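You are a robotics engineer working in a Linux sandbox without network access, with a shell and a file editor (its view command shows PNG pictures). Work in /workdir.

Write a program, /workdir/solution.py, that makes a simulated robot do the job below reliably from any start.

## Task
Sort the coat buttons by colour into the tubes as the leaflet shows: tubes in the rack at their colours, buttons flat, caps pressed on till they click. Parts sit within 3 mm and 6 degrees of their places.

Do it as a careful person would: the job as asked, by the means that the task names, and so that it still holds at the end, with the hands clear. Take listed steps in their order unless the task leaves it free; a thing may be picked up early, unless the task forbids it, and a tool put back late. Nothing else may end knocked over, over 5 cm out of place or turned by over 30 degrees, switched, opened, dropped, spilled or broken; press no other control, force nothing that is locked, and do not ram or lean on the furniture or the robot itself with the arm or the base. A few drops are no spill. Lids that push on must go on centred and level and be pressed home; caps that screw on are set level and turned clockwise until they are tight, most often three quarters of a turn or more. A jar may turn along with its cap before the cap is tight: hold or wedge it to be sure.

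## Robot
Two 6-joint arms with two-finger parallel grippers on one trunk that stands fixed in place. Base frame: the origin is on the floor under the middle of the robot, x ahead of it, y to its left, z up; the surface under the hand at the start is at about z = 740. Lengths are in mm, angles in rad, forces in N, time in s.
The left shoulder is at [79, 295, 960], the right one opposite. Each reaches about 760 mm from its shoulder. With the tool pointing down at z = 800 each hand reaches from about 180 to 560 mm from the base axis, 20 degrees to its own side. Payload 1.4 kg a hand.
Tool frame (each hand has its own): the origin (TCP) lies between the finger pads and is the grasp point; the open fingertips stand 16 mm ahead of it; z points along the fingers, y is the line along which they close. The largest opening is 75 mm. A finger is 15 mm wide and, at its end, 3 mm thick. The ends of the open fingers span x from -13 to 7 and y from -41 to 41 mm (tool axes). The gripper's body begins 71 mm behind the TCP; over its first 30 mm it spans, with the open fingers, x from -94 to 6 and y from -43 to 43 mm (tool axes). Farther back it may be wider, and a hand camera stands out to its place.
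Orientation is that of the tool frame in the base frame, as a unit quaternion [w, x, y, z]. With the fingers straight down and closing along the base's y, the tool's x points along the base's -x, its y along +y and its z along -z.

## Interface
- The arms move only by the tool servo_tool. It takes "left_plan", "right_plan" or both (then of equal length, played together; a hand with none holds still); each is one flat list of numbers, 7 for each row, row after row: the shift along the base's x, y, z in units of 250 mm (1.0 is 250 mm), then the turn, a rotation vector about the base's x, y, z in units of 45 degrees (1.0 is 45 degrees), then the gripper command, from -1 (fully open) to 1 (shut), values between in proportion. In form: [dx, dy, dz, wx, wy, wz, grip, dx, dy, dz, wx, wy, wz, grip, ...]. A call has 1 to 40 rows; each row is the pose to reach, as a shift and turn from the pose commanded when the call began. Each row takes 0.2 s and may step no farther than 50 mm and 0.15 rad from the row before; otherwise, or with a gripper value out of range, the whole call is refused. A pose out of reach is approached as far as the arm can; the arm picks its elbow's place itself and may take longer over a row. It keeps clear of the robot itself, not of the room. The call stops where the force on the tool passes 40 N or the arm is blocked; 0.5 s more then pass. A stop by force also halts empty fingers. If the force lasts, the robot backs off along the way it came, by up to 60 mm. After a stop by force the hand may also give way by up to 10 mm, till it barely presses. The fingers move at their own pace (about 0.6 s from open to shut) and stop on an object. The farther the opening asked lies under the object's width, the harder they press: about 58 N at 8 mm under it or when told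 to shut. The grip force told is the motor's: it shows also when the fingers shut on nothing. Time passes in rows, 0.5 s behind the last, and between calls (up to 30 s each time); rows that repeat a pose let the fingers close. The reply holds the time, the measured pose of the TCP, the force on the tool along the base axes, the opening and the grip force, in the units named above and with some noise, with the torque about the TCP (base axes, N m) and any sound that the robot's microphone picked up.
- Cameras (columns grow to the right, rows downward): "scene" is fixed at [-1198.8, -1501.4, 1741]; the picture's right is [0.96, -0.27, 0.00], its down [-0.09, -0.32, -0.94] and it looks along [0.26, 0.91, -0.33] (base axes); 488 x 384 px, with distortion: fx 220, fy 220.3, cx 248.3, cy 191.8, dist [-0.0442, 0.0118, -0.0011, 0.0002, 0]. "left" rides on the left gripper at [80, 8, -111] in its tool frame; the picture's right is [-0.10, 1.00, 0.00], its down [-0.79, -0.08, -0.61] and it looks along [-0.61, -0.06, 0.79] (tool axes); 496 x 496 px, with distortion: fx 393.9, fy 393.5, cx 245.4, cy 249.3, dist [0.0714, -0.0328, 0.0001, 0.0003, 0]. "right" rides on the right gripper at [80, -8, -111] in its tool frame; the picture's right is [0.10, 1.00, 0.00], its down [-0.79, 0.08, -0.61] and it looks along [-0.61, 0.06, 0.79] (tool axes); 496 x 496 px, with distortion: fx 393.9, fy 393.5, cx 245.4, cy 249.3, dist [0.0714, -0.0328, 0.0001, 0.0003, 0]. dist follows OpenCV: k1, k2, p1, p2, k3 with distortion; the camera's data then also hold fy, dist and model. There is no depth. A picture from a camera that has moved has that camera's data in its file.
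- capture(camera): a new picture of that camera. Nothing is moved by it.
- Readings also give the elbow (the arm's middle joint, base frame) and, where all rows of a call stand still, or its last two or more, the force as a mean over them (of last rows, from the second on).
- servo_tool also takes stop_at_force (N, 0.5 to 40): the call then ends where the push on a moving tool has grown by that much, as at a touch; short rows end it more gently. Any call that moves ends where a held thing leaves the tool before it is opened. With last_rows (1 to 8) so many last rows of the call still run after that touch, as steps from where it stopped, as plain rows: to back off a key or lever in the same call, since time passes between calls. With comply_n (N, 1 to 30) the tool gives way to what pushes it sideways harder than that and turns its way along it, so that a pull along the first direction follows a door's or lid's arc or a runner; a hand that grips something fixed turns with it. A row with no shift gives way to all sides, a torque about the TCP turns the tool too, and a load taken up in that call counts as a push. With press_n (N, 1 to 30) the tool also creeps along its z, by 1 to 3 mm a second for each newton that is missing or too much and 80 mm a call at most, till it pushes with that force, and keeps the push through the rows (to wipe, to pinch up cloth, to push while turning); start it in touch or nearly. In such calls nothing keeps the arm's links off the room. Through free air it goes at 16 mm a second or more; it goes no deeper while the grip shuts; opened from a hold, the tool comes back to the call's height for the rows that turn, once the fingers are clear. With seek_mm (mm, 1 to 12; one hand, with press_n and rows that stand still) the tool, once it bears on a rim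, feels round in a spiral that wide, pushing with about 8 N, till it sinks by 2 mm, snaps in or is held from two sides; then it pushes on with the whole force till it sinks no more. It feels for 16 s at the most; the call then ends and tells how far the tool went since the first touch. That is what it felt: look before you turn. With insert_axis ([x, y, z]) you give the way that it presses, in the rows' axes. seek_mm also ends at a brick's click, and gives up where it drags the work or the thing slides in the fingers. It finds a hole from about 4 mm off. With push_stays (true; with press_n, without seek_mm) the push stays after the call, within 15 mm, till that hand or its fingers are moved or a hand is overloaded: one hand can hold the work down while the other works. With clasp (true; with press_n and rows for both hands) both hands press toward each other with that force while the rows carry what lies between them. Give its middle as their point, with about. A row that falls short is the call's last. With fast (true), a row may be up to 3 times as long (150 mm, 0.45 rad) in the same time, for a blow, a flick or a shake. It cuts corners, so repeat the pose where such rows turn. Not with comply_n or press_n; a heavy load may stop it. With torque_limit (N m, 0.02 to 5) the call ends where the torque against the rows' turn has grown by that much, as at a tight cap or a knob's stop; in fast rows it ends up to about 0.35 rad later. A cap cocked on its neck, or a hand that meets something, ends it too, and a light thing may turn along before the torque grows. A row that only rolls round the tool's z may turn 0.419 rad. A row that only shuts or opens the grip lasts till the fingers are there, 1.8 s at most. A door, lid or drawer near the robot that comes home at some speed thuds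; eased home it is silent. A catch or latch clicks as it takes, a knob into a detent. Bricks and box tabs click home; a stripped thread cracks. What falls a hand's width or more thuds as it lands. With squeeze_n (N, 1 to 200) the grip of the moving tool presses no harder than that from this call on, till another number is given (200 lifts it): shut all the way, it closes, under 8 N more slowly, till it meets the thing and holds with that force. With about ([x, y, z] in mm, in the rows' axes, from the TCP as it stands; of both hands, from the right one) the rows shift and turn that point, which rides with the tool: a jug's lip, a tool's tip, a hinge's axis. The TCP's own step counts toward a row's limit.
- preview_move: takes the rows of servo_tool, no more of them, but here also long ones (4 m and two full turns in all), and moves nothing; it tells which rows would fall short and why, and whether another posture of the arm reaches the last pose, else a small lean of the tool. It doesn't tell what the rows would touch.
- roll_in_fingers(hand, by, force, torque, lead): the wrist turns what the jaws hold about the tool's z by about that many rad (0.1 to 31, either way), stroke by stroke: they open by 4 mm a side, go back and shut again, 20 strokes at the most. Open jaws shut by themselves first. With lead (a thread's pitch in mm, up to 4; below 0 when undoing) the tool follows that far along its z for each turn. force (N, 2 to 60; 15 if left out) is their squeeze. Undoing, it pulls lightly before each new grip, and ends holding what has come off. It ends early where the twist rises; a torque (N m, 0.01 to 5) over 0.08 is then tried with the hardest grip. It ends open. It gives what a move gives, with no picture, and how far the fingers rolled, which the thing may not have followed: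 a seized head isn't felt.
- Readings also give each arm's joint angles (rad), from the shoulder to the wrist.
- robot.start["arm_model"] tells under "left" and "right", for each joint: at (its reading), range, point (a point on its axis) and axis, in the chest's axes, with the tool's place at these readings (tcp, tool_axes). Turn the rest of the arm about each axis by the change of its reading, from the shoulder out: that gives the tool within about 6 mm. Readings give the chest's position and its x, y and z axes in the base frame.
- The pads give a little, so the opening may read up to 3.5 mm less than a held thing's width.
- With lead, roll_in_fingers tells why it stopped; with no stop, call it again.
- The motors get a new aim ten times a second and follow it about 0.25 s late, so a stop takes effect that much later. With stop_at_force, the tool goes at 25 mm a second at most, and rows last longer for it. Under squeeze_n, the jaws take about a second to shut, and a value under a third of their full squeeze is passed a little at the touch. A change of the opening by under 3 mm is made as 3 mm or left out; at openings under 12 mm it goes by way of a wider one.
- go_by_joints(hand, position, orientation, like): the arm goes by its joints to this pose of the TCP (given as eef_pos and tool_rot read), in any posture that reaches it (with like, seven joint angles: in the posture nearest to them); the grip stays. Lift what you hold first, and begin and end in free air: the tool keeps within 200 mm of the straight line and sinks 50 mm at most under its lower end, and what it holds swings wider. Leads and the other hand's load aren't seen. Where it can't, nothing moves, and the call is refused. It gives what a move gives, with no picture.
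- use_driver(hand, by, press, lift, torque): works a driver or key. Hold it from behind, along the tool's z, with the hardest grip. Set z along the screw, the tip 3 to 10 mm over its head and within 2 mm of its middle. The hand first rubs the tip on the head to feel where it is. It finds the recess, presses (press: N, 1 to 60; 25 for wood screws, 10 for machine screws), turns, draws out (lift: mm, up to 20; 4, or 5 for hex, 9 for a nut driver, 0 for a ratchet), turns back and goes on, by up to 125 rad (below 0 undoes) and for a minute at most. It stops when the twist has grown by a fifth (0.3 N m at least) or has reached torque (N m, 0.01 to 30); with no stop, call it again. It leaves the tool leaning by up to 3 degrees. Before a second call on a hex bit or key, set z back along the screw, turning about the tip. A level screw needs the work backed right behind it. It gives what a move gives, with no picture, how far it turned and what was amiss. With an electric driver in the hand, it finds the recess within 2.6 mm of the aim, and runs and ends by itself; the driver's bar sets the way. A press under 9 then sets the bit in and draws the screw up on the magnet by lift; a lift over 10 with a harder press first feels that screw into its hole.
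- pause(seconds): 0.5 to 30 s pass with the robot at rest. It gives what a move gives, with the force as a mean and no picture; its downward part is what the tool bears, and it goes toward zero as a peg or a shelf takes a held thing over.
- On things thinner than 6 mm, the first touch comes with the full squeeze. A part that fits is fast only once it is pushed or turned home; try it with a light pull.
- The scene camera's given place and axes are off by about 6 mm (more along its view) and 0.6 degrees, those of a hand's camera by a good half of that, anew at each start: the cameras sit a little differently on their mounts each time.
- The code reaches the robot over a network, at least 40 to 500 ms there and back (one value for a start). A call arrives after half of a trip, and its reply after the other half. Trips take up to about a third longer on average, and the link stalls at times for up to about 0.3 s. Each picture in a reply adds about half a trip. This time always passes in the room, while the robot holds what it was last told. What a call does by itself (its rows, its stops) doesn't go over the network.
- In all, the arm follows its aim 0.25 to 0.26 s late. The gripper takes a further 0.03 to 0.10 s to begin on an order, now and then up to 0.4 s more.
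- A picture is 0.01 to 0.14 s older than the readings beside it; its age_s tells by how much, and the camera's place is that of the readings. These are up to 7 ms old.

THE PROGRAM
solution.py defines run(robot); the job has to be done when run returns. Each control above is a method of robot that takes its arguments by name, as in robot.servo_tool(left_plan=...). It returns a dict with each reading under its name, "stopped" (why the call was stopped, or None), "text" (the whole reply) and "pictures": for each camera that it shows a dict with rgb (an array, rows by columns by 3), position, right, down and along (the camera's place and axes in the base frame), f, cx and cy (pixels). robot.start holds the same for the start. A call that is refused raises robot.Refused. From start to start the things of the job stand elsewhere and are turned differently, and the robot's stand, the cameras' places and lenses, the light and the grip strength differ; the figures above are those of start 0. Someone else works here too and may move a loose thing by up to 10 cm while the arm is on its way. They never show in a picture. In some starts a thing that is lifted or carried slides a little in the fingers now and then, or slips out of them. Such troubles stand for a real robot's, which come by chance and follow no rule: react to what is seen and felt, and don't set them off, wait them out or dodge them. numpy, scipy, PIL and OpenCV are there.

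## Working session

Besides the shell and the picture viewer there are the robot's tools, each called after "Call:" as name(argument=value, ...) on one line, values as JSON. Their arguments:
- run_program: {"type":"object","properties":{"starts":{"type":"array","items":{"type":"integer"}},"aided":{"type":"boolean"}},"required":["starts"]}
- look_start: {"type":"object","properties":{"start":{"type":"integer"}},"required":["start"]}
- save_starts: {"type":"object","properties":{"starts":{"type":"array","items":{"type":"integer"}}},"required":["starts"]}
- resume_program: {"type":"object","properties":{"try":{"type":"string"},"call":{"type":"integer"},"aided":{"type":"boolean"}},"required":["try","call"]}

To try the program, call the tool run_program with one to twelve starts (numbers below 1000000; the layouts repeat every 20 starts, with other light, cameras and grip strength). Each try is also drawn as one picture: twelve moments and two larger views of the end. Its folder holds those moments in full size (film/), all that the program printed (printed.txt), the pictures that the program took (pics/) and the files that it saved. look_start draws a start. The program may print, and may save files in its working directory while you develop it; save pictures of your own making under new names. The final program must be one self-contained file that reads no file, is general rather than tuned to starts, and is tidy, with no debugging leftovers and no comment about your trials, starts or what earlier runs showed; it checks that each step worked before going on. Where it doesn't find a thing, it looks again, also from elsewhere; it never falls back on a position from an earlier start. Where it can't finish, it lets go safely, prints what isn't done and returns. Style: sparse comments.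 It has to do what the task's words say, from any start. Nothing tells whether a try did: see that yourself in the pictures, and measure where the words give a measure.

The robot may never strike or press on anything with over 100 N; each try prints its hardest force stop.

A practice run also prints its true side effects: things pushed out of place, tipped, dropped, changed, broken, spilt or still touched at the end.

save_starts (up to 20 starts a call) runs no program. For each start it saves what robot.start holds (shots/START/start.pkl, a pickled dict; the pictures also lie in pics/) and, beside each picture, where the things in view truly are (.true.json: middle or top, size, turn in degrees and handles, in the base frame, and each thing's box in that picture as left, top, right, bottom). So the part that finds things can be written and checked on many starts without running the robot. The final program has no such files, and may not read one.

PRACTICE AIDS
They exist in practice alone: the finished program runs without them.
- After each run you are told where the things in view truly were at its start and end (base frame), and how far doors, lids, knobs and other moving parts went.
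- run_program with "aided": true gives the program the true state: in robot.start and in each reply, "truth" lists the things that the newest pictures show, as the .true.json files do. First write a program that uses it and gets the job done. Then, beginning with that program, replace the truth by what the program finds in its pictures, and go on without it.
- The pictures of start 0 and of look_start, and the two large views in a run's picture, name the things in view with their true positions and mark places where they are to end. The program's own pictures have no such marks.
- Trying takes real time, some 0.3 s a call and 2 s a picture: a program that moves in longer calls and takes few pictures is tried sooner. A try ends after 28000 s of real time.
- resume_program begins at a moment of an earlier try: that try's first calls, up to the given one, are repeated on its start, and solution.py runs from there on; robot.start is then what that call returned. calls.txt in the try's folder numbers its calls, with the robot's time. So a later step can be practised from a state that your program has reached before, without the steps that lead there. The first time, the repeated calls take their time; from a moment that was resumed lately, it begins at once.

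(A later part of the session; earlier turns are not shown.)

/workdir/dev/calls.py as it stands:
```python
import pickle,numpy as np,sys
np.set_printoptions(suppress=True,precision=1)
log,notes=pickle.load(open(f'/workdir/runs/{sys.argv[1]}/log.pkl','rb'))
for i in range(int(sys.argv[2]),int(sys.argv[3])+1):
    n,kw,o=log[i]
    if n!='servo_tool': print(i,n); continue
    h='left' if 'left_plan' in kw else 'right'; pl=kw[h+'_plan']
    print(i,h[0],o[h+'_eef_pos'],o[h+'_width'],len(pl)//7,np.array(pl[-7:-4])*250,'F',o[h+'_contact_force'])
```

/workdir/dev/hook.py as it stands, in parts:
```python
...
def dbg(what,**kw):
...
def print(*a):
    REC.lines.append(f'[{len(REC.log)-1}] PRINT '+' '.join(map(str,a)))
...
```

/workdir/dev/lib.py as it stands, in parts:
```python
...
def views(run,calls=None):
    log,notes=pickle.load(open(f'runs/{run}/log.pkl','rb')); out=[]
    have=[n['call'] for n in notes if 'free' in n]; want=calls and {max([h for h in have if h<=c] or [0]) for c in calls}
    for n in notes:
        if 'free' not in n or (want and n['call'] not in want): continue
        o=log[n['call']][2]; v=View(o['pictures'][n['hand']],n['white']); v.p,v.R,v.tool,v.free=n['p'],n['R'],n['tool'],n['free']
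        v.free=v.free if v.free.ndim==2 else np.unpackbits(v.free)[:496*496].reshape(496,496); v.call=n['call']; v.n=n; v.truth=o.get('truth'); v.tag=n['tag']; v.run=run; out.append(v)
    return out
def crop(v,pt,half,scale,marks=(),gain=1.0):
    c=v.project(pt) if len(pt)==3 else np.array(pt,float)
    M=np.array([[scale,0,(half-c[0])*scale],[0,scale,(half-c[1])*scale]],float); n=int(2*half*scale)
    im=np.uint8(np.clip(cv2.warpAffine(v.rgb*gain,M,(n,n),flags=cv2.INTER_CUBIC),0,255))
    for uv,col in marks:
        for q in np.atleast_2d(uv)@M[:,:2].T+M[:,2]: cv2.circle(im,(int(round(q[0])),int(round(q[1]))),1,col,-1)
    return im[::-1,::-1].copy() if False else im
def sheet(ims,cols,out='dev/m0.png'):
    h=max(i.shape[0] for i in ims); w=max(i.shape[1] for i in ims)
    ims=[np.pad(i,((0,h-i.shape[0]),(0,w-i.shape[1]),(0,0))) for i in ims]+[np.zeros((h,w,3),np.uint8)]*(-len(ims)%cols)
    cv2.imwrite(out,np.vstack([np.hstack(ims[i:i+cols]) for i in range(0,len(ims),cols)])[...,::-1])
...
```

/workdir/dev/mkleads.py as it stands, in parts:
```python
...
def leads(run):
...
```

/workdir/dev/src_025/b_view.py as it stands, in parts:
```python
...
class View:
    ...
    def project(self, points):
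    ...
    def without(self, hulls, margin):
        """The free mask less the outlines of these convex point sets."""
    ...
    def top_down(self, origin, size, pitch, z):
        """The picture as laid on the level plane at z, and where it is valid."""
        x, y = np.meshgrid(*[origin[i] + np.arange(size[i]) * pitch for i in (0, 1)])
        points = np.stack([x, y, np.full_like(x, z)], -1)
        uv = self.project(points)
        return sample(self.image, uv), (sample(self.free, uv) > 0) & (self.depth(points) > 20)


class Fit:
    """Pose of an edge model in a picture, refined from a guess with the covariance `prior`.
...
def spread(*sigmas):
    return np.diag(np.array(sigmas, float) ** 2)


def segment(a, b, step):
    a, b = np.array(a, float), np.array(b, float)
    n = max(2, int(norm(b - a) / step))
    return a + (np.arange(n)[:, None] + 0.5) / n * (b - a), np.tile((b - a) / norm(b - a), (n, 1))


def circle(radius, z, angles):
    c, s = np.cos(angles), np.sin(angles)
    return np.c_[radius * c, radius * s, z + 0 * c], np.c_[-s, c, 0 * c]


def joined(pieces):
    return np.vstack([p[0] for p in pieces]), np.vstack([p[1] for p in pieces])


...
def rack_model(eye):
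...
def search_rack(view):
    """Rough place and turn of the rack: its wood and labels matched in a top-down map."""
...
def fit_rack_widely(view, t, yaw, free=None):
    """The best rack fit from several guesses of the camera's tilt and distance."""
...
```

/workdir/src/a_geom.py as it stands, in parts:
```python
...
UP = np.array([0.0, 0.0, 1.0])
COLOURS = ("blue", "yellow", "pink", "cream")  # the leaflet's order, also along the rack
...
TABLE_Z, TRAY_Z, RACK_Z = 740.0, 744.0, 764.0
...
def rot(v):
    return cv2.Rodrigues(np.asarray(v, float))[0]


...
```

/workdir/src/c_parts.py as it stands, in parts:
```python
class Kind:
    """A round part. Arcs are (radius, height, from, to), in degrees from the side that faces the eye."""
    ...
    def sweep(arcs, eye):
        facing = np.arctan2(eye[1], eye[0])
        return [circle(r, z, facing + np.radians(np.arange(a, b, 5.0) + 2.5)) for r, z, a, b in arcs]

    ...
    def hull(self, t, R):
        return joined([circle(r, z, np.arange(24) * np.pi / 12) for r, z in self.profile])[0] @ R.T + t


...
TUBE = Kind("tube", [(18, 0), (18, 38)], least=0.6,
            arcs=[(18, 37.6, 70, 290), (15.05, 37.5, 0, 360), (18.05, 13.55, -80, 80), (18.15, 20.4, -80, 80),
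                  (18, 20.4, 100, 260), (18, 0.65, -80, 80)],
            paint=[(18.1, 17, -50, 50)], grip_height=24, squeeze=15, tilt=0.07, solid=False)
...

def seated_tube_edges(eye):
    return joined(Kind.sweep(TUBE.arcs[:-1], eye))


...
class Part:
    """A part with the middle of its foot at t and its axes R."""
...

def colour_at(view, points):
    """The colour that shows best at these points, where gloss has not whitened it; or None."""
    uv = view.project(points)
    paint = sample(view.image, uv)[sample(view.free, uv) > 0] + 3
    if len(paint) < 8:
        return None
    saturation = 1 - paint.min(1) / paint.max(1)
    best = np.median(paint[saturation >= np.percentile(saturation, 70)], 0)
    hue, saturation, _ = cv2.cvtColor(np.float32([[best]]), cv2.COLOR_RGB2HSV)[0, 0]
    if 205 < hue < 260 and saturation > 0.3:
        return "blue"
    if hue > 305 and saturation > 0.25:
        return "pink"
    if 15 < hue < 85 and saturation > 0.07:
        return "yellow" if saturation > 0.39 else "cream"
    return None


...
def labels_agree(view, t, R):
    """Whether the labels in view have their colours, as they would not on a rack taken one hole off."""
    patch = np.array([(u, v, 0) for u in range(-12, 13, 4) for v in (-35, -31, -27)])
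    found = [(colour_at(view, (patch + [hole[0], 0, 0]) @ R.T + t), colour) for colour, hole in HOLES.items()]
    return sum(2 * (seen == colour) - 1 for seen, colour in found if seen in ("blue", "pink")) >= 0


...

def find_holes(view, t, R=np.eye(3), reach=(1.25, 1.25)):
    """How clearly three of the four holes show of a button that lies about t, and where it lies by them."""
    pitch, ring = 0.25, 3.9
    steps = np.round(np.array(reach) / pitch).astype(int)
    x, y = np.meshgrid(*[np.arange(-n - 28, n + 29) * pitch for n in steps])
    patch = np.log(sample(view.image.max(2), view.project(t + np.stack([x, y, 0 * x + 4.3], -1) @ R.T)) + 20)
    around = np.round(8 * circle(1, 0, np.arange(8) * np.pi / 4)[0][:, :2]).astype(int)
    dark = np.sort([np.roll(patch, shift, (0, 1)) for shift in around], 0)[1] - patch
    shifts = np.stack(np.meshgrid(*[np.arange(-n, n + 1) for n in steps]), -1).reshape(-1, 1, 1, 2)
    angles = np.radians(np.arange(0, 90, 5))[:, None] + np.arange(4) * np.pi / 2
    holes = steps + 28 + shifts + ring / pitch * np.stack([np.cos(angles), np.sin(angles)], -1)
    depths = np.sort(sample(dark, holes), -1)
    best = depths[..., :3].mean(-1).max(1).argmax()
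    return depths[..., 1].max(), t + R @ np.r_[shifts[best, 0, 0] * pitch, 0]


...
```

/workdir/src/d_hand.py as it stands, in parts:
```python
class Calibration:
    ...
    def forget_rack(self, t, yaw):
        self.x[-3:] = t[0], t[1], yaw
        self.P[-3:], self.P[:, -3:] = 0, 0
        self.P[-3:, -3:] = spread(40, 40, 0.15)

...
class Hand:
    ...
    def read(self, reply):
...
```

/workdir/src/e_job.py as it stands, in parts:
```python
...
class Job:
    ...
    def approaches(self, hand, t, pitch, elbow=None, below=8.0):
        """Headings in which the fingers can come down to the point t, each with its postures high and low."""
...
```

View /workdir/dev/m0.png

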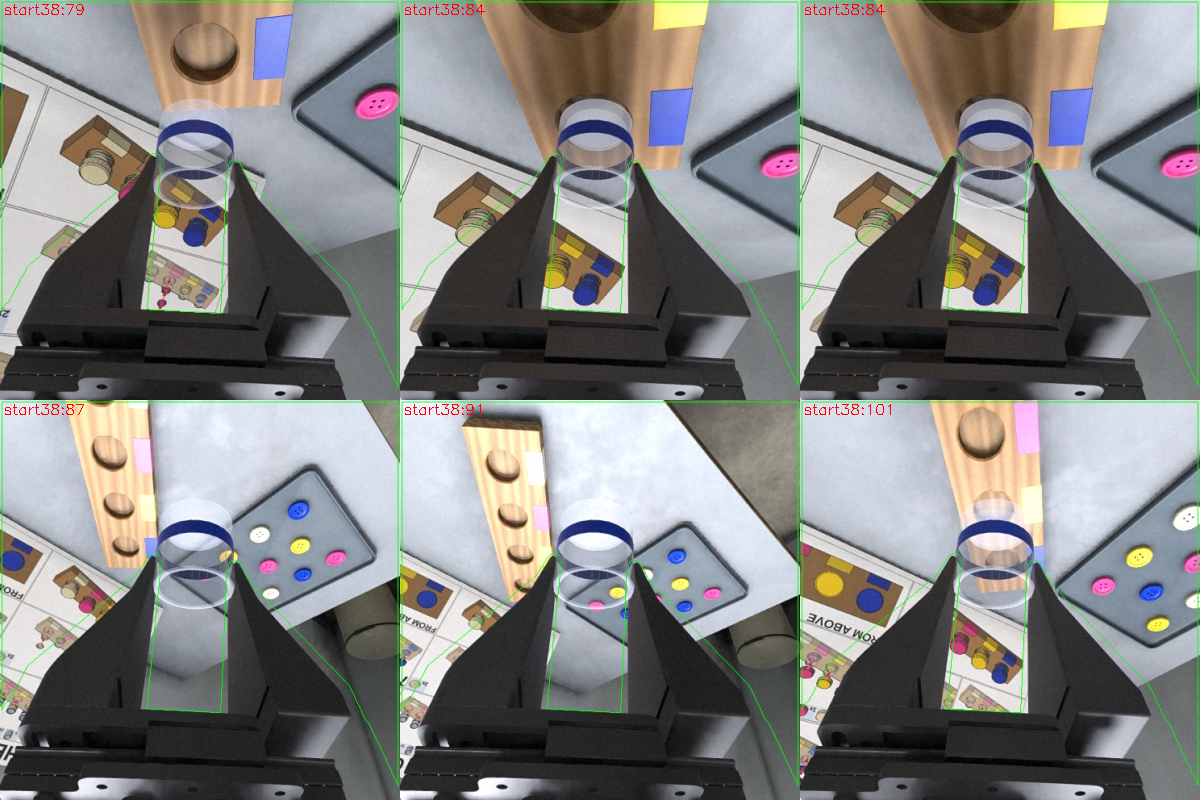

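```bash
cd /workdir; cat > dev/t55.py <<'EOF'
exec(open('dev/mkleads.py').read().split("if __name__")[0])
np.set_printoptions(precision=1)
for run,h in (('028_start38','right'),('028_start37','left'),('028_start34','right')):
    R=leads(run)[h]; print(run,h)
    A=np.array([r[3:] for r in R])*1000; c=np.array([r[0] for r in R]); n=np.array([r[1] for r in R])
    for k in np.array_split(np.arange(len(R)),9): print('  ',c[k[0]],c[k[-1]],np.median(A[k,3]-A[k,5],0),'big moves',np.median((A[:,3]-A[:,5])[k][n[k]>3],0) if (n[k]>3).any() else '')
EOF
python3 dev/t55.py; python3 - <<'EOF'
exec(open('dev/lib.py').read())
V=views('028_start38',[79,84]); ims=[]
for v in V:
    t,R=v.n['rack']; P=rack_model((v.p-t)@R)[0]@R.T+t
    ims.append(crop(v,(248,248),248,1.4,[(v.project(P),(255,0,0))]))
sheet(ims,2)
EOF
```

```text
028_start38 right
   1 168 [-1.   9.8  3.9 -6.3  0.1 -0.8] big moves [ 1.8 10.1 -1.2  5.1  0.6  1.2]
   169 307 [-0.4 12.4  1.6 -7.6 -1.  -1.6] big moves [ 0.2  9.7 -4.9  1.  -1.7 -2.6]
   308 687 [ 0.9 13.2 -2.3  8.3 -0.5  0.9] big moves [  2.2  14.1 -13.3  15.3   7.1  -0.8]
   689 1369 [  2.3  17.7 -13.8  21.4   3.8  -0.8] big moves [  2.2  16.8 -17.8  24.    7.3  -1.7]
   1371 1554 [  3.3  14.4 -19.1  32.9   9.7   0.5] big moves [  2.2  18.8 -20.1  29.3   9.5  -2.4]
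   1555 1776 [ 3.9  1.5 -9.6 32.8  9.6  1.4] big moves [ -2.3  21.8 -34.1  50.4   8.4  -4. ]
   1777 1884 [ 2.4  5.5 -8.6 31.3  7.8  1.9] big moves [  0.1 -15.9  -4.8  17.7   6.6   1.4]
   1885 2000 [ 3.2  8.7 -7.6 23.6  9.5  1. ] big moves [  2.5   9.8 -19.7  34.7   5.7   2.8]
   2001 2102 [ 1.4  5.1 -5.  21.5  8.9  1.2] big moves [ 0.8 10.3 -6.1 18.8  6.5  2.3]
028_start37 left
   2 316 [ 0.  10.8 -0.8 -2.8  0.9 -0.9] big moves [ 2.8  5.2 -7.1  6.4  0.9  0.9]
   317 407 [-0.  12.8 -4.5 -0.5 -1.3 -0. ] big moves [ -0.2  -8.2 -10.2  12.1  -3.5  -2.4]
   408 498 [ 0.9 12.4 -5.5  4.2 -3.8 -0.8] big moves [ -0.3   4.3 -24.1  26.2  -3.1  -2.2]
   499 595 [ 1.  11.8 -6.2  6.  -3.7 -0.9] big moves [ -1.8   0.  -12.5   8.7  -5.4  -7.5]
   596 694 [ 0.3 11.1 -7.6  1.3 -2.2 -2.1] big moves [  1.3  12.9 -22.   16.   -0.1  -2.3]
   695 793 [ 1.   8.8 -6.3  1.2 -0.9 -0.7] big moves [  0.8   2.  -11.6   9.   -1.3  -1.6]
   794 888 [-0.7  9.6 -9.1  2.4  0.3 -2.7] big moves [  1.8  -9.9 -16.1  12.3  -1.   -1.6]
   889 1086 [  0.8  10.6 -11.    1.8  -1.8  -0.7] big moves [  1.5   9.6 -21.1  10.9  -1.9  -2.9]
   1087 1251 [ 0.7 10.5 -4.6 -1.5  0.4 -1.3] big moves [ 0.2  5.3 -8.7  8.9  0.  -1.6]
028_start34 right
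   1 90 [ 2.8  3.9  1.3 -2.3  5.2 -1.6] big moves [ 1.3  3.  -3.   4.3 -0.3 -2. ]
   92 176 [ 0.2  5.8 -0.8 -5.9 -0.3  1. ] big moves [-0.5  6.3 -1.6 -1.1  4.8 -2. ]
   177 256 [-0.2 12.7  0.2 -6.4  7.6 -2.5] big moves [-1.2 10.8 -4.7  1.9  3.4 -6.8]
   257 303 [-0.9 12.5 -0.4 -6.   0.2 -0.1] big moves [ 0.8  7.5 -3.2  2.4 -2.8 -3.3]
   907 974 [ 5.6 10.6  2.6 -7.1  7.7  7.4] big moves [ 5.4  9.8 -1.2  1.7  7.7  2. ]
   975 1042 [  4.5  15.6 -10.9  -2.8   3.9   6. ] big moves [ 4.9 11.3 -9.3  6.8 -0.  -0.5]
   1045 1088 [  3.2  12.3 -12.3   1.8  -0.9   3.9] big moves [  4.4  -4.6 -19.6  11.6  -0.3   5.1]
   1089 1130 [ 6.4 20.4  2.8 -3.4  6.3  4.6] big moves [ 6.2  5.9 -7.6  0.9 -0.2  2.8]
   1131 1168 [ 5.4 18.6 -0.6 -2.2  2.7  2.5] big moves [ 4.6  1.7 -7.4  6.7  1.2  1.5]
```

View /workdir/dev/m0.png

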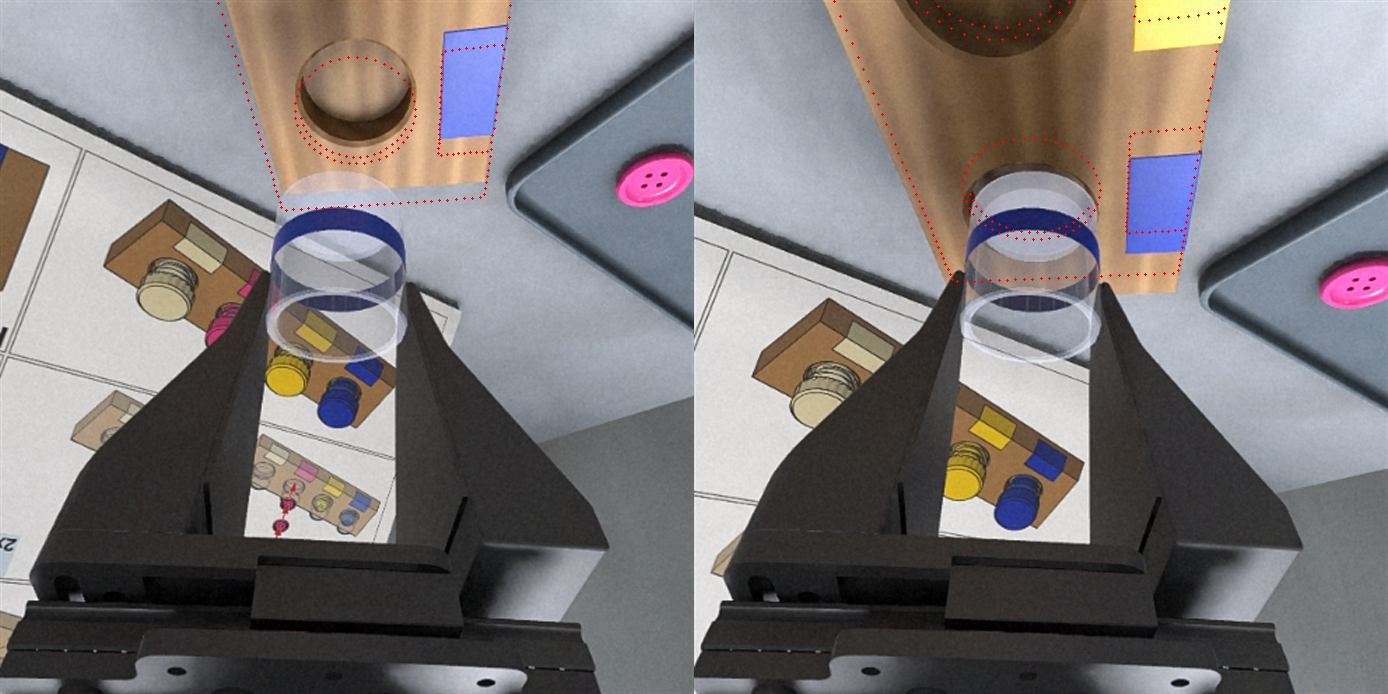

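```bash
cd /workdir; python3 dev/calls.py 028_start38 75 85 | cut -c1-150; python3 - <<'EOF'
exec(open('dev/lib.py').read())
log,notes=pickle.load(open('runs/028_start38/log.pkl','rb'))
for i in (78,79,83,84): 
    o=log[i][2]; print(i,o.get('t'),o.get('right_joint angles'),o.get('right_tool_rot'),[ (k,p.get('age_s'),p['position']) for k,p in o['pictures'].items()])
for v in views('028_start38',[79,84]): print(v.call,v.p,v.n['q'],v.n['play'],v.n['rack'][0], v.tool[0],[(t['name'],t['centre']) for t in v.truth if 'rack' in t['name'] or 'blue-b' in t['name']], v.tool[0]+v.tool[1]@v.n['held'][2])
EOF
grep -h "rack n" runs/028_start*/dbg.txt | awk '$6<0.65' | wc -l; grep -c "rack nudged" runs/02[5-8]_start*/dbg.txt | grep -v ":0"
```

```text
75 r [493.1, -356.4, 868.8] 35.0 5 [ 1.5 -2.7 98.8] F [2.1, -0.3, -2.0]
76 preview_move
77 r [562.9, -21.7, 890.2] 35.0 13 [ 61.7 336.7   0.1] F [-7.7, -5.3, -1.2]
78 r [555.1, -24.3, 853.8] 35.0 3 [ -2.1   3.2 -17.6] F [9.3, 4.9, 1.4]
79 capture
80 r [551.6, -22.0, 822.0] 35.0 5 [ -3.9   0.9 -36.4] F [8.5, 3.8, 0.4]
81 r [553.5, -22.4, 808.5] 35.0 2 [ 4.6 -2.1 -8.4] F [2.6, 1.9, -0.1]
82 r [556.0, -23.3, 809.2] 35.0 1 [ 4.  -1.8  2.3] F [3.8, 1.8, -0.6]
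83 r [557.9, -22.5, 811.9] 35.0 1 [ 2.6 -0.8  2.5] F [-1.3, -0.5, -1.1]
84 capture
85 r [561.1, -19.7, 886.5] 35.0 3 [-6.4 -0.3 53.1] F [-8.7, -4.8, -0.8]
78 111.2 [0.492, 1.122, 0.0, 0.623, 0.981, 1.532, 0.056] [0.194, -0.216, 0.954, 0.074] []
79 None None None [('right', 0.042, array([456. , -86.7, 923.9]))]
83 116.3 [0.492, 1.133, 0.0, 0.771, 0.81, 1.532, 0.056] [0.199, -0.216, 0.953, 0.076] []
84 None None None [('right', 0.028, array([456.9, -86.1, 880. ]))]
79 [452.77 -93.42 924.19] [0.49 1.12 0.62 0.98 1.53 0.05] -1.0 [477.25 -87.52 764.  ] [553.34 -31.69 851.57] [('tube rack', [485.0, -85.0, 752.0]), ('blue-banded tube', [563.0, -27.0, 835.0])] [555.47 -30.64 811.81]
84 [453.64 -88.69 882.85] [0.49 1.13 0.77 0.81 1.53 0.06] 1.0 [477.72 -86.92 764.  ] [554.42 -25.84 811.58] [('tube rack', [485.0, -85.0, 752.0]), ('blue-banded tube', [560.0, -25.0, 786.0])] [556.37 -25.06 772.21]
3
runs/027_start31/dbg.txt:1
runs/028_start38/dbg.txt:1
```

```bash
cd /workdir; cat > dev/t56.py <<'EOF'
exec(open('dev/lib.py').read())
V=views('028_start38',list(range(84,102))); ims=[]
for v in V:
    k,c,t,R=v.n['held']; hid=[TUBE.hull(v.tool[0]+v.tool[1]@t,v.tool[1]@R)]; T,Q=v.n['rack']
    if v.call==84:
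        for d in ([0,0,0],[7,0,0],[-7,0,0]):
            for st in (14,7):
                f=Fit(v,rack_model,T+Q@d,Q,spread(8,8,3,.02,.02,.08),st,v.without(hid,3)); print(d,st,f.count,round(f.share,2),f.t-T)
        continue
    s,g,yaw=search_rack(v); f=fit_rack_widely(v,g,yaw,v.without(hid,5)); print(v.call,round(s,2),g,round(np.degrees(yaw)),f.count,round(f.share,2),f.t,labels_agree(v,f.t,f.R))
    ims.append(crop(v,(248,248),248,.7,[(f.uv[f.on_edge],(255,0,0))]))
sheet(ims,4)
EOF
python3 dev/t56.py
```

```text
[0, 0, 0] 14 145 0.88 [3.13 2.29 3.25]
[0, 0, 0] 7 147 0.9 [3.12 2.28 3.3 ]
[7, 0, 0] 14 74 0.53 [-5.35 -5.    3.2 ]
[7, 0, 0] 7 75 0.54 [-5.29 -5.    3.2 ]
[-7, 0, 0] 14 147 0.9 [3.13 2.28 3.28]
[-7, 0, 0] 7 145 0.88 [3.16 2.29 3.22]
87 0.61 [475. -86. 764.] 220 395 0.87 [476.3  -88.12 761.91] True
89 0.23 [478. -86. 764.] 220 177 0.98 [477.48 -87.58 763.3 ] True
91 0.52 [466. -92. 764.] 220 386 0.79 [475.54 -87.82 760.76] True
93 0.27 [475. -89. 764.] 220 164 0.96 [476.82 -87.53 763.42] True
95 0.23 [475. -89. 764.] 220 225 0.93 [478.04 -87.01 763.81] True
97 0.21 [ 445. -128.  764.] 225 151 0.89 [ 429.93 -130.    765.93] True
99 0.77 [478. -86. 764.] 220 383 0.9 [478.28 -85.87 763.34] True
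101 0.23 [478. -86. 764.] 220 202 0.98 [477.44 -86.9  763.25] True
```

View /workdir/dev/m0.png

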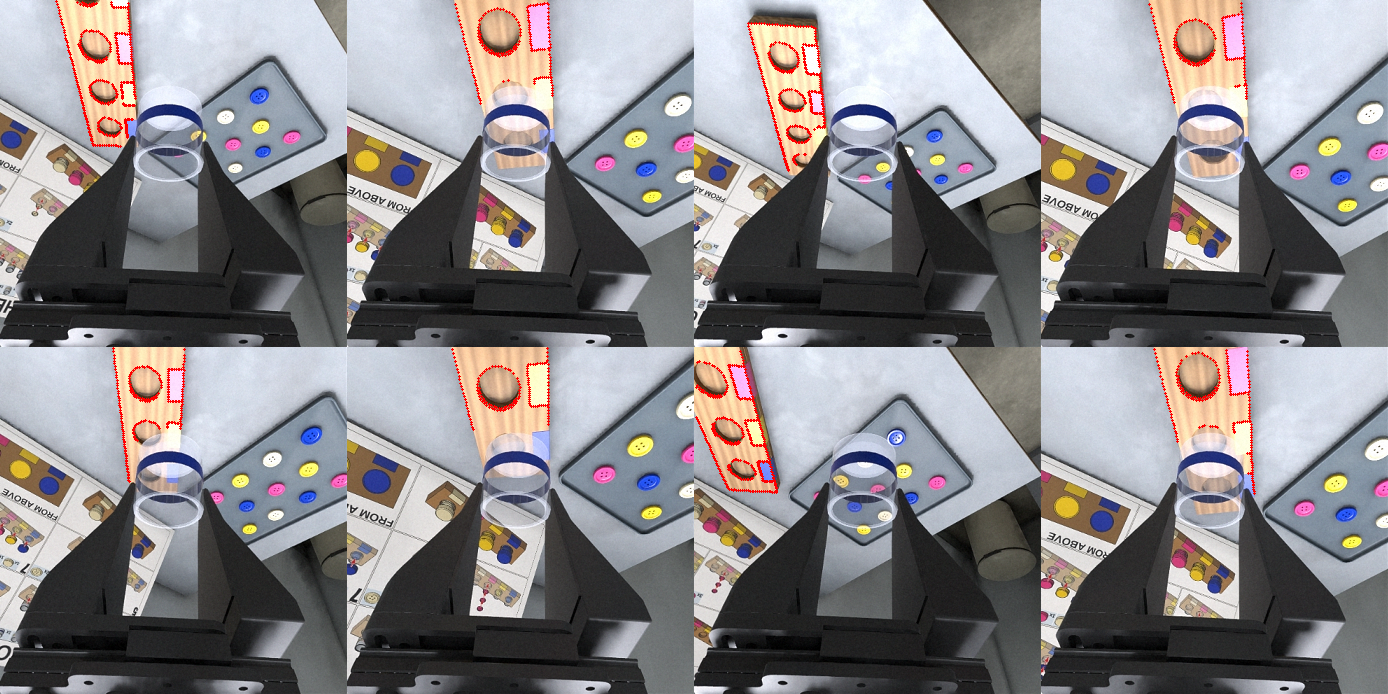

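```bash
cd /workdir; cat > dev/counts.py <<'EOF'
import glob,re,sys,numpy as np
rows=[]
for d in sorted(glob.glob('runs/0*_start*')):
    if int(d[5:8])<int(sys.argv[1]): continue
    L=open(d+'/dbg.txt').read().split('\n')
    for i,l in enumerate(L):
        if ' pick ' in l: col=l.split()[2]
        m=re.search(r'count (\d)',l)
        if m and 'TRUTH' in L[i+1]:
            s=[float(x) for x in re.findall(r'-?\d+\.\d',l)]; b=sorted((int(z),int(t)) for z,t in re.findall(r'button -?\d+ -?\d+ (\d+) t(\d+)',L[i+1]))
            if not b: continue
            n=int(round((b[-1][0]-753)/6)); flat=all(t in (0,180) for z,t in b)
            rows.append((d[5:],l.split(']')[0],col,n,flat,b[-1][1],s))
for c in ('blue','yellow','pink','cream'):
    T=np.array([r[6][r[3]-1] for r in rows if r[2]==c and r[4]]); O=np.array([max(np.delete(r[6],r[3]-1)) for r in rows if r[2]==c and r[4]])
    print(c,len(T),'true',np.percentile(T,[0,2,10,50]).round(1),'other',np.percentile(O,[50,90,98,100]).round(1),'ratio',np.percentile(O/T,[90,98,100]).round(2))
for r in rows:
    if not r[4] or r[6][r[3]-1]<9 or max(np.delete(r[6],r[3]-1))>.6*r[6][r[3]-1]: print(r)
EOF
python3 dev/counts.py 25
```

```text
blue 84 true [-1.9  3.3 10.5 42. ] other [ 4.3 48.  67.9 75.6] ratio [0.93 1.09 1.57]
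yellow 74 true [17.2 20.4 33.6 52.8] other [ 1.  59.2 80.8 88. ] ratio [0.89 1.02 1.03]
pink 79 true [13.1 15.1 27.5 47.8] other [ 1.7 50.4 63.5 80.3] ratio [0.77 0.98 1.02]
cream 51 true [14.7 19.5 33.4 55.9] other [ 2.2 64.8 89.6 98.6] ratio [0.73 0.98 0.98]
('025_start20', '[326', 'blue', 2, True, 0, [-1.2, 1.4, -3.9, 2.2])
('025_start21', '[234', 'blue', 1, True, 0, [32.4, 31.8, -0.9, -0.9])
('025_start21', '[445', 'yellow', 3, True, 0, [-3.2, 54.5, 62.2, -2.0])
('025_start21', '[569', 'pink', 3, True, 0, [-2.3, 54.1, 56.2, -0.6])
('025_start21', '[647', 'cream', 2, True, 0, [-2.9, 65.7, 53.1, -0.7])
('025_start22', '[377', 'blue', 1, True, 0, [44.9, 37.9, 1.4, 3.5])
('025_start22', '[451', 'blue', 3, True, 0, [1.2, 65.0, 73.6, -1.7])
('025_start24', '[455', 'yellow', 2, True, 0, [33.9, 39.4, -3.4, 2.8])
('025_start25', '[318', 'blue', 3, True, 0, [-0.2, 58.8, 74.0, 0.3])
('025_start25', '[412', 'yellow', 2, True, 0, [51.8, 76.0, -1.7, 0.3])
('025_start25', '[454', 'yellow', 3, True, 0, [-4.2, 81.6, 79.9, -3.4])
('025_start27', '[572', 'yellow', 2, True, 0, [60.9, 65.5, -2.9, 4.1])
('025_start27', '[612', 'yellow', 3, True, 0, [-3.6, 62.5, 65.3, -1.6])
('025_start27', '[752', 'pink', 3, True, 0, [-1.4, -1.1, 64.9, 66.0])
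('025_start32', '[810', 'cream', 2, True, 0, [-2.6, 91.4, 89.6, -1.7])
('025_start33', '[405', 'blue', 1, True, 0, [-1.9, -2.0, 1.7, 1.8])
('025_start33', '[583', 'pink', 3, False, 82, [0.2, -3.2, 0.6, 10.9])
('025_start33', '[586', 'pink', 3, False, 82, [1.1, 3.7, -0.4, 2.4])
('025_start33', '[589', 'pink', 3, False, 82, [1.7, 9.7, 13.2, 5.7])
('025_start33', '[627', 'pink', 3, False, 107, [-1.4, -1.5, 0.6, 2.2])
('025_start33', '[630', 'pink', 3, False, 107, [-2.8, -1.8, -1.2, 1.0])
('025_start33', '[633', 'pink', 3, False, 107, [-4.0, -4.3, -0.7, -1.4])
('025_start33', '[684', 'pink', 6, False, 2, [-0.5, -1.2, -1.3, -2.6])
('025_start33', '[687', 'pink', 6, False, 2, [-0.2, 0.6, 1.7, -0.1])
('025_start33', '[690', 'pink', 6, False, 2, [1.5, 0.0, 0.9, -0.1])
('026_start23', '[271', 'blue', 1, True, 0, [4.3, -0.9, 5.0, 2.1])
('026_start25', '[269', 'blue', 1, True, 0, [56.7, 45.2, -1.2, 3.3])
('026_start25', '[350', 'blue', 3, True, 0, [3.6, 75.6, 76.2, 1.1])
('026_start25', '[475', 'yellow', 3, True, 0, [-4.0, 88.0, 85.3, -2.4])
('026_start26', '[326', 'blue', 2, True, 0, [49.1, 52.2, 0.0, 2.6])
('026_start27', '[280', 'blue', 1, True, 0, [41.9, 29.6, -0.9, -0.3])
('026_start27', '[321', 'blue', 2, True, 0, [51.3, 53.4, -1.6, 0.8])
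('026_start27', '[375', 'blue', 3, True, 0, [-1.0, 53.4, 59.0, -3.3])
('026_start27', '[458', 'yellow', 2, True, 0, [-3.3, 60.9, 43.2, 1.0])
('026_start27', '[503', 'yellow', 3, True, 0, [-1.5, 61.1, 69.9, -0.6])
('026_start27', '[729', 'cream', 3, False, 104, [6.3, 5.1, 5.1, -1.0])
('026_start27', '[788', 'cream', 3, False, 102, [-6.2, -6.3, -6.8, -6.0])
('026_start27', '[791', 'cream', 3, False, 102, [-2.2, -2.6, -2.9, -3.8])
('026_start27', '[794', 'cream', 3, False, 102, [-6.8, -6.8, -5.3, -4.9])
('026_start28', '[265', 'blue', 1, True, 0, [6.0, 2.2, 0.7, -1.0])
('026_start28', '[436', 'yellow', 2, True, 0, [59.6, 66.1, -1.0, 0.5])
('026_start28', '[532', 'pink', 1, True, 0, [43.4, 43.1, 0.3, -0.7])
('026_start28', '[574', 'pink', 2, True, 0, [50.8, 61.3, -1.4, 2.3])
('026_start29', '[642', 'pink', 2, True, 0, [23.6, 28.7, 0.7, 3.6])
('026_start29', '[683', 'pink', 3, True, 0, [-0.3, 59.9, 82.9, 0.3])
('026_start29', '[785', 'cream', 2, True, 0, [98.6, 101.2, -1.2, 3.1])
('027_start23', '[729', 'yellow', 2, True, 0, [36.0, 52.5, 1.8, -0.5])
('027_start23', '[978', 'pink', 3, True, 0, [-2.4, 55.7, 74.3, 0.4])
('027_start23', '[1094', 'cream', 2, True, 0, [-2.2, 82.1, 80.4, -0.5])
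('027_start27', '[303', 'blue', 2, True, 0, [-2.1, 51.8, 54.2, -0.9])
('027_start27', '[350', 'blue', 3, True, 0, [2.2, 42.3, 55.3, 0.6])
('027_start27', '[491', 'yellow', 3, True, 0, [-1.9, -2.8, 69.4, 52.9])
('027_start27', '[578', 'pink', 2, True, 0, [43.8, 66.9, -0.3, 0.4])
('027_start27', '[621', 'pink', 3, True, 0, [1.8, 61.6, 68.3, -1.5])
('027_start29', '[692', 'cream', 1, True, 0, [89.5, 64.8, -2.4, 1.1])
('027_start29', '[757', 'cream', 2, True, 0, [-2.2, 92.7, 67.7, -0.8])
('027_start34', '[609', 'yellow', 1, True, 0, [57.2, 58.4, -4.1, 5.0])
('027_start34', '[688', 'yellow', 3, True, 0, [-1.0, -2.4, 79.8, 79.9])
('027_start34', '[846', 'pink', 3, True, 0, [0.2, 0.9, 69.2, 58.8])
('027_start35', '[394', 'blue', 3, True, 0, [2.0, 39.4, 61.3, -1.5])
('027_start35', '[507', 'yellow', 2, True, 0, [53.9, 66.8, -1.6, 1.6])
('028_start29', '[578', 'pink', 1, True, 0, [18.8, 14.2, -1.4, -0.2])
('028_start29', '[650', 'pink', 2, True, 0, [-0.4, 74.9, 50.3, 0.6])
('028_start34', '[372', 'blue', 1, True, 0, [44.0, 44.0, 1.1, 2.5])
('028_start34', '[412', 'blue', 2, True, 0, [45.3, 63.6, 4.4, -0.8])
('028_start34', '[555', 'yellow', 2, True, 0, [-2.0, 72.7, 72.6, -1.5])
('028_start36', '[317', 'blue', 2, True, 0, [2.2, 72.3, 73.5, -1.1])
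('028_start36', '[358', 'blue', 3, True, 0, [3.1, 53.9, 77.7, -3.3])
('028_start36', '[663', 'pink', 3, True, 0, [-2.8, 80.3, 84.3, -2.0])
('028_start37', '[948', 'cream', 2, True, 0, [-2.9, 96.2, 73.7, -3.1])
```

```bash
cd /workdir; cat > dev/t57.py <<'EOF'
exec(open('dev/lib.py').read())
class Rb: pass
rb=Rb(); rb.start=pickle.load(open('shots/0/start.pkl','rb')); job=Job(rb); job.calibration.forget_rack(np.array([2000.,0,0]),0); h=job.right
P=np.arange(-8,13)*.08
for sw in (0,0.7,-0.7,1.4,-1.4,1.9,-1.9):
    Job.SWINGS=[sw]; out=[]
    for x,y in ((260,-300),(320,-300),(380,-300),(440,-300),(500,-300),(560,-300),(300,-100),(380,-100),(300,0),(400,0)):
        ok=[p for p in P if any(job.approaches(h,np.array([x,y,759.]),p,elbow=0.5))]
        out.append(f'{min(ok):.2f}..{max(ok):.2f}' if ok else '--')
    print(sw,' | '.join(out))
EOF
python3 dev/t57.py
```

```text
0 -0.64..0.00 | -0.56..0.32 | -0.40..0.80 | -0.24..0.80 | 0.00..0.80 | 0.16..0.80 | -0.40..0.56 | -0.24..0.80 | -0.16..0.80 | 0.00..0.80
0.7 -0.64..0.00 | -0.64..0.80 | -0.48..0.80 | -0.32..0.80 | -0.08..0.80 | 0.16..0.80 | -0.48..0.80 | -0.32..0.80 | -0.32..0.80 | -0.08..0.80
-0.7 -0.64..0.00 | -0.64..0.80 | -0.48..0.80 | -0.32..0.80 | -0.08..0.80 | 0.16..0.80 | -0.48..0.16 | -0.32..0.80 | -0.32..0.16 | -0.08..0.80
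1.4 -0.64..0.72 | -0.64..0.80 | -0.64..0.80 | -0.64..0.80 | -0.56..0.80 | 0.16..0.80 | -0.64..0.80 | -0.64..0.80 | -0.24..0.80 | -0.48..0.80
-1.4 -0.64..0.72 | -0.64..0.80 | -0.64..0.80 | -0.64..0.80 | -0.56..0.80 | 0.16..0.80 | -0.64..0.40 | -0.64..0.80 | -0.64..0.24 | -0.48..0.80
1.9 0.08..0.32 | -0.64..0.32 | -0.64..0.32 | -0.64..0.32 | -0.64..0.32 | -0.64..0.16 | -0.08..0.32 | -0.64..0.32 | -0.08..0.32 | -0.64..0.32
-1.9 0.08..0.32 | -0.64..0.32 | -0.64..0.32 | -0.64..0.32 | -0.64..0.32 | -0.64..0.16 | -0.64..0.32 | -0.64..0.32 | -0.64..0.32 | -0.64..0.32
```

```bash
cd /workdir && cp -r src dev/src_028 && cat > dev/sub.py <<'EOF'
def sub(f,a,b):
    f='/workdir/src/'+f; s=open(f).read(); assert s.count(a)==1,(s.count(a),a); open(f,'w').write(s.replace(a,b))
EOF
python3 - <<'EOF'
exec(open('dev/sub.py').read())
c='c_parts.py'
sub(c,'''def seated_tube_edges(eye):''','''FALLEN = Kind("fallen tube", [(18, 0), (18, 36)], least=None, arcs=[], paint=[], grip_height=15, squeeze=20, tilt=None)


def fallen_tube_edges(eye):
    """A tube on its side, with the foot under its middle and the mouth along x."""
    axes, bottom = rot([0, np.pi / 2, 0]), np.array([-TUBE.height / 2, 0, TUBE.radius])
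    eye = (eye - bottom) @ axes
    pieces = Kind.sweep([(18, z, -80, 80) for z in (0.65, 13.55, 20.4, 37.6)] + [(15.05, 37.5, -60, 60)], eye)
    flanks = circle(18, 0, np.arctan2(eye[1], eye[0]) + np.array([-1.5, 1.5]))[0]
    points, tangents = joined(pieces + [segment(foot, foot + UP * TUBE.height, 1.5) for foot in flanks])
    return points @ axes.T + bottom, tangents @ axes.T


def seated_tube_edges(eye):''')
sub(c,'''def colour_at(view, points):''','''def colour_masks(image):
    hue, saturation, _ = np.moveaxis(cv2.cvtColor(np.float32(image), cv2.COLOR_RGB2HSV), -1, 0)
    warm = (15 < hue) & (hue < 85) & (saturation > 0.07)
    return dict(blue=(205 < hue) & (hue < 260) & (saturation > 0.3), pink=(hue > 305) & (saturation > 0.25),
                yellow=warm & (saturation > 0.39), cream=warm & (saturation <= 0.39))


def colour_at(view, points):''')
sub(c,'''    hue, saturation, _ = cv2.cvtColor(np.float32([[best]]), cv2.COLOR_RGB2HSV)[0, 0]
    if 205 < hue < 260 and saturation > 0.3:
        return "blue"
    if hue > 305 and saturation > 0.25:
        return "pink"
    if 15 < hue < 85 and saturation > 0.07:
        return "yellow" if saturation > 0.39 else "cream"
    return None
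''','''    return next((colour for colour, mask in colour_masks([[best]]).items() if mask.any()), None)
''')
sub(c,'''def find_holes(view''','''def fit_fallen_tube(view, t, headings):
    """The best fit of a tube that lies about t with its mouth about one of these ways."""
    def fit(t, R, play, start):
        return Fit(view, fallen_tube_edges, t, R, spread(play, play, 3, 0.005, 0.005, 0.25), start)

    rough = max((fit(t, rot(UP * heading), 6, 10) for heading in headings), key=lambda fit: fit.count)
    return max((fit(rough.t + shift * rough.R[:, 0], rot(UP * turn) @ rough.R, 2, 2.5)
                for turn, shift in ((0, 0), (np.pi, 0), (np.pi, -4), (0, -4))), key=lambda fit: fit.count)


def find_fallen_tubes(view, colour, middle, reach):
    """Tubes on their sides about this place, looked for where a patch as small as a band has the colour."""
    origin = middle[:2] - reach
    image, valid = view.top_down(origin, (2 * reach,) * 2, 1.0, TRAY_Z + 32)
    masks = colour_masks(image + 3)
    mask = masks[colour] | masks["cream"] & (colour == "yellow")
    _, _, stats, centres = cv2.connectedComponentsWithStats(np.uint8(mask & valid))
    parts = []
    for stat, centre in zip(stats, centres):
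        if 70 < stat[cv2.CC_STAT_AREA] < 700:
            fit = fit_fallen_tube(view, np.r_[origin + centre, TRAY_Z], np.arange(12) * np.pi / 6)
            dbg('print', text=f'  fallen? {fit.t} share {fit.share:.2f} seen {fit.seen:.2f}')  #dbg
            if fit.share > 0.65 and fit.seen > 0.8:
                parts.append(Part(FALLEN, colour, fit.t, fit.R))
    return parts


def find_holes(view''')
EOF
cat > dev/t58.py <<'EOF'
exec(open('dev/lib.py').read())
import time
dbg=lambda w,**k: print('   ',k['text']) if w=='print' else None
V=views('025_start33',[93,95,97,101,107]); ims=[]
for v in V:
    for c in COLOURS:
        t0=time.time(); P=find_fallen_tubes(v,c,v.p+[220,0,0],230); print(v.call,c,[(p.t,np.degrees(np.arctan2(p.R[1,0],p.R[0,0])).round()) for p in P],round(time.time()-t0,1))
        for p in P:
            f=fit_fallen_tube(v,p.t,[np.arctan2(p.R[1,0],p.R[0,0])]); ims.append(crop(v,p.t+UP*18,50,4,[(f.uv[f.on_edge],(255,0,0))])); ims.append(crop(v,p.t+UP*18,50,4))
sheet(ims,4)
EOF
python3 dev/t58.py | grep -v "\[\] 0" | head -70
```

```text
      fallen? [ 436.61 -438.62  743.61] share 0.21 seen 0.91
      fallen? [ 405.83 -335.13  745.56] share 0.29 seen 0.80
      fallen? [ 426.7  -335.56  745.69] share 0.70 seen 0.74
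      fallen? [ 277.9  -295.38  749.23] share 0.81 seen 1.00
93 yellow [(array([ 277.9 , -295.38,  749.23]), np.float64(-120.0))] 0.7
      fallen? [ 405.83 -335.13  745.56] share 0.29 seen 0.80
      fallen? [ 426.7  -335.56  745.69] share 0.70 seen 0.74
      fallen? [ 277.97 -295.4   748.98] share 0.81 seen 1.00
      fallen? [ 412.23 -103.35  746.51] share 0.27 seen 1.00
93 cream [(array([ 277.97, -295.4 ,  748.98]), np.float64(-120.0))] 0.7
      fallen? [523.01 -91.83 743.15] share 0.42 seen 1.00
      fallen? [598.82 -60.35 744.03] share 0.35 seen 0.76
      fallen? [ 407.58 -328.42  743.75] share 0.24 seen 1.00
      fallen? [ 427.98 -336.29  744.23] share 0.51 seen 1.00
      fallen? [ 483.23 -359.45  744.25] share 0.25 seen 1.00
      fallen? [ 601.43 -160.08  745.51] share 0.40 seen 0.61
      fallen? [ 631.26 -154.57  743.08] share 0.58 seen 0.60
      fallen? [ 469.91 -421.34  745.98] share 0.31 seen 1.00
      fallen? [ 407.58 -328.42  743.75] share 0.24 seen 1.00
      fallen? [ 427.98 -336.29  744.23] share 0.51 seen 1.00
      fallen? [439.73 -42.78 743.87] share 0.34 seen 1.00
      fallen? [ 405.49 -337.83  744.1 ] share 0.24 seen 1.00
      fallen? [ 280.07 -294.71  745.44] share 0.95 seen 0.45
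      fallen? [ 478.58 -359.72  743.88] share 0.21 seen 1.00
      fallen? [ 280.01 -345.04  743.13] share 0.37 seen 0.39
      fallen? [ 599.8  -141.07  746.57] share 0.31 seen 0.79
      fallen? [ 466.93 -422.2   746.31] share 0.39 seen 1.00
      fallen? [ 405.49 -337.83  744.1 ] share 0.24 seen 1.00
      fallen? [ 280.05 -294.71  745.5 ] share 0.96 seen 0.45
      fallen? [ 498.17 -147.96  745.52] share 0.38 seen 1.00
      fallen? [ 487.6  -138.68  744.2 ] share 0.29 seen 1.00
      fallen? [ 276.24 -293.85  749.63] share 0.90 seen 1.00
101 yellow [(array([ 276.24, -293.85,  749.63]), np.float64(-119.0))] 0.2
      fallen? [ 587.99 -145.11  743.06] share 0.31 seen 0.72
      fallen? [ 463.92 -417.47  746.26] share 0.34 seen 1.00
      fallen? [ 276.39 -293.99  749.08] share 0.88 seen 1.00
      fallen? [ 495.33 -153.97  740.43] share 0.40 seen 0.85
      fallen? [361.7  -52.34 745.38] share 0.29 seen 1.00
101 cream [(array([ 276.39, -293.99,  749.08]), np.float64(-119.0))] 0.7
      fallen? [ 398.91 -338.81  743.92] share 0.17 seen 0.78
      fallen? [ 275.56 -294.27  747.07] share 0.81 seen 1.00
      fallen? [ 559.05 -139.92  745.38] share 0.40 seen 0.86
107 yellow [(array([ 275.56, -294.27,  747.07]), np.float64(-119.0))] 0.5
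      fallen? [ 478.35 -365.05  745.15] share 0.34 seen 1.00
      fallen? [ 462.18 -421.65  745.46] share 0.37 seen 1.00
      fallen? [ 398.91 -338.81  743.92] share 0.17 seen 0.78
      fallen? [ 275.56 -294.27  747.06] share 0.80 seen 1.00
      fallen? [ 488.5  -156.98  745.47] share 0.34 seen 1.00
      fallen? [ 558.03 -141.09  745.57] share 0.39 seen 0.86
      fallen? [ 492.35 -146.54  743.49] share 0.30 seen 0.99
107 cream [(array([ 275.56, -294.27,  747.06]), np.float64(-119.0))] 1.1
```

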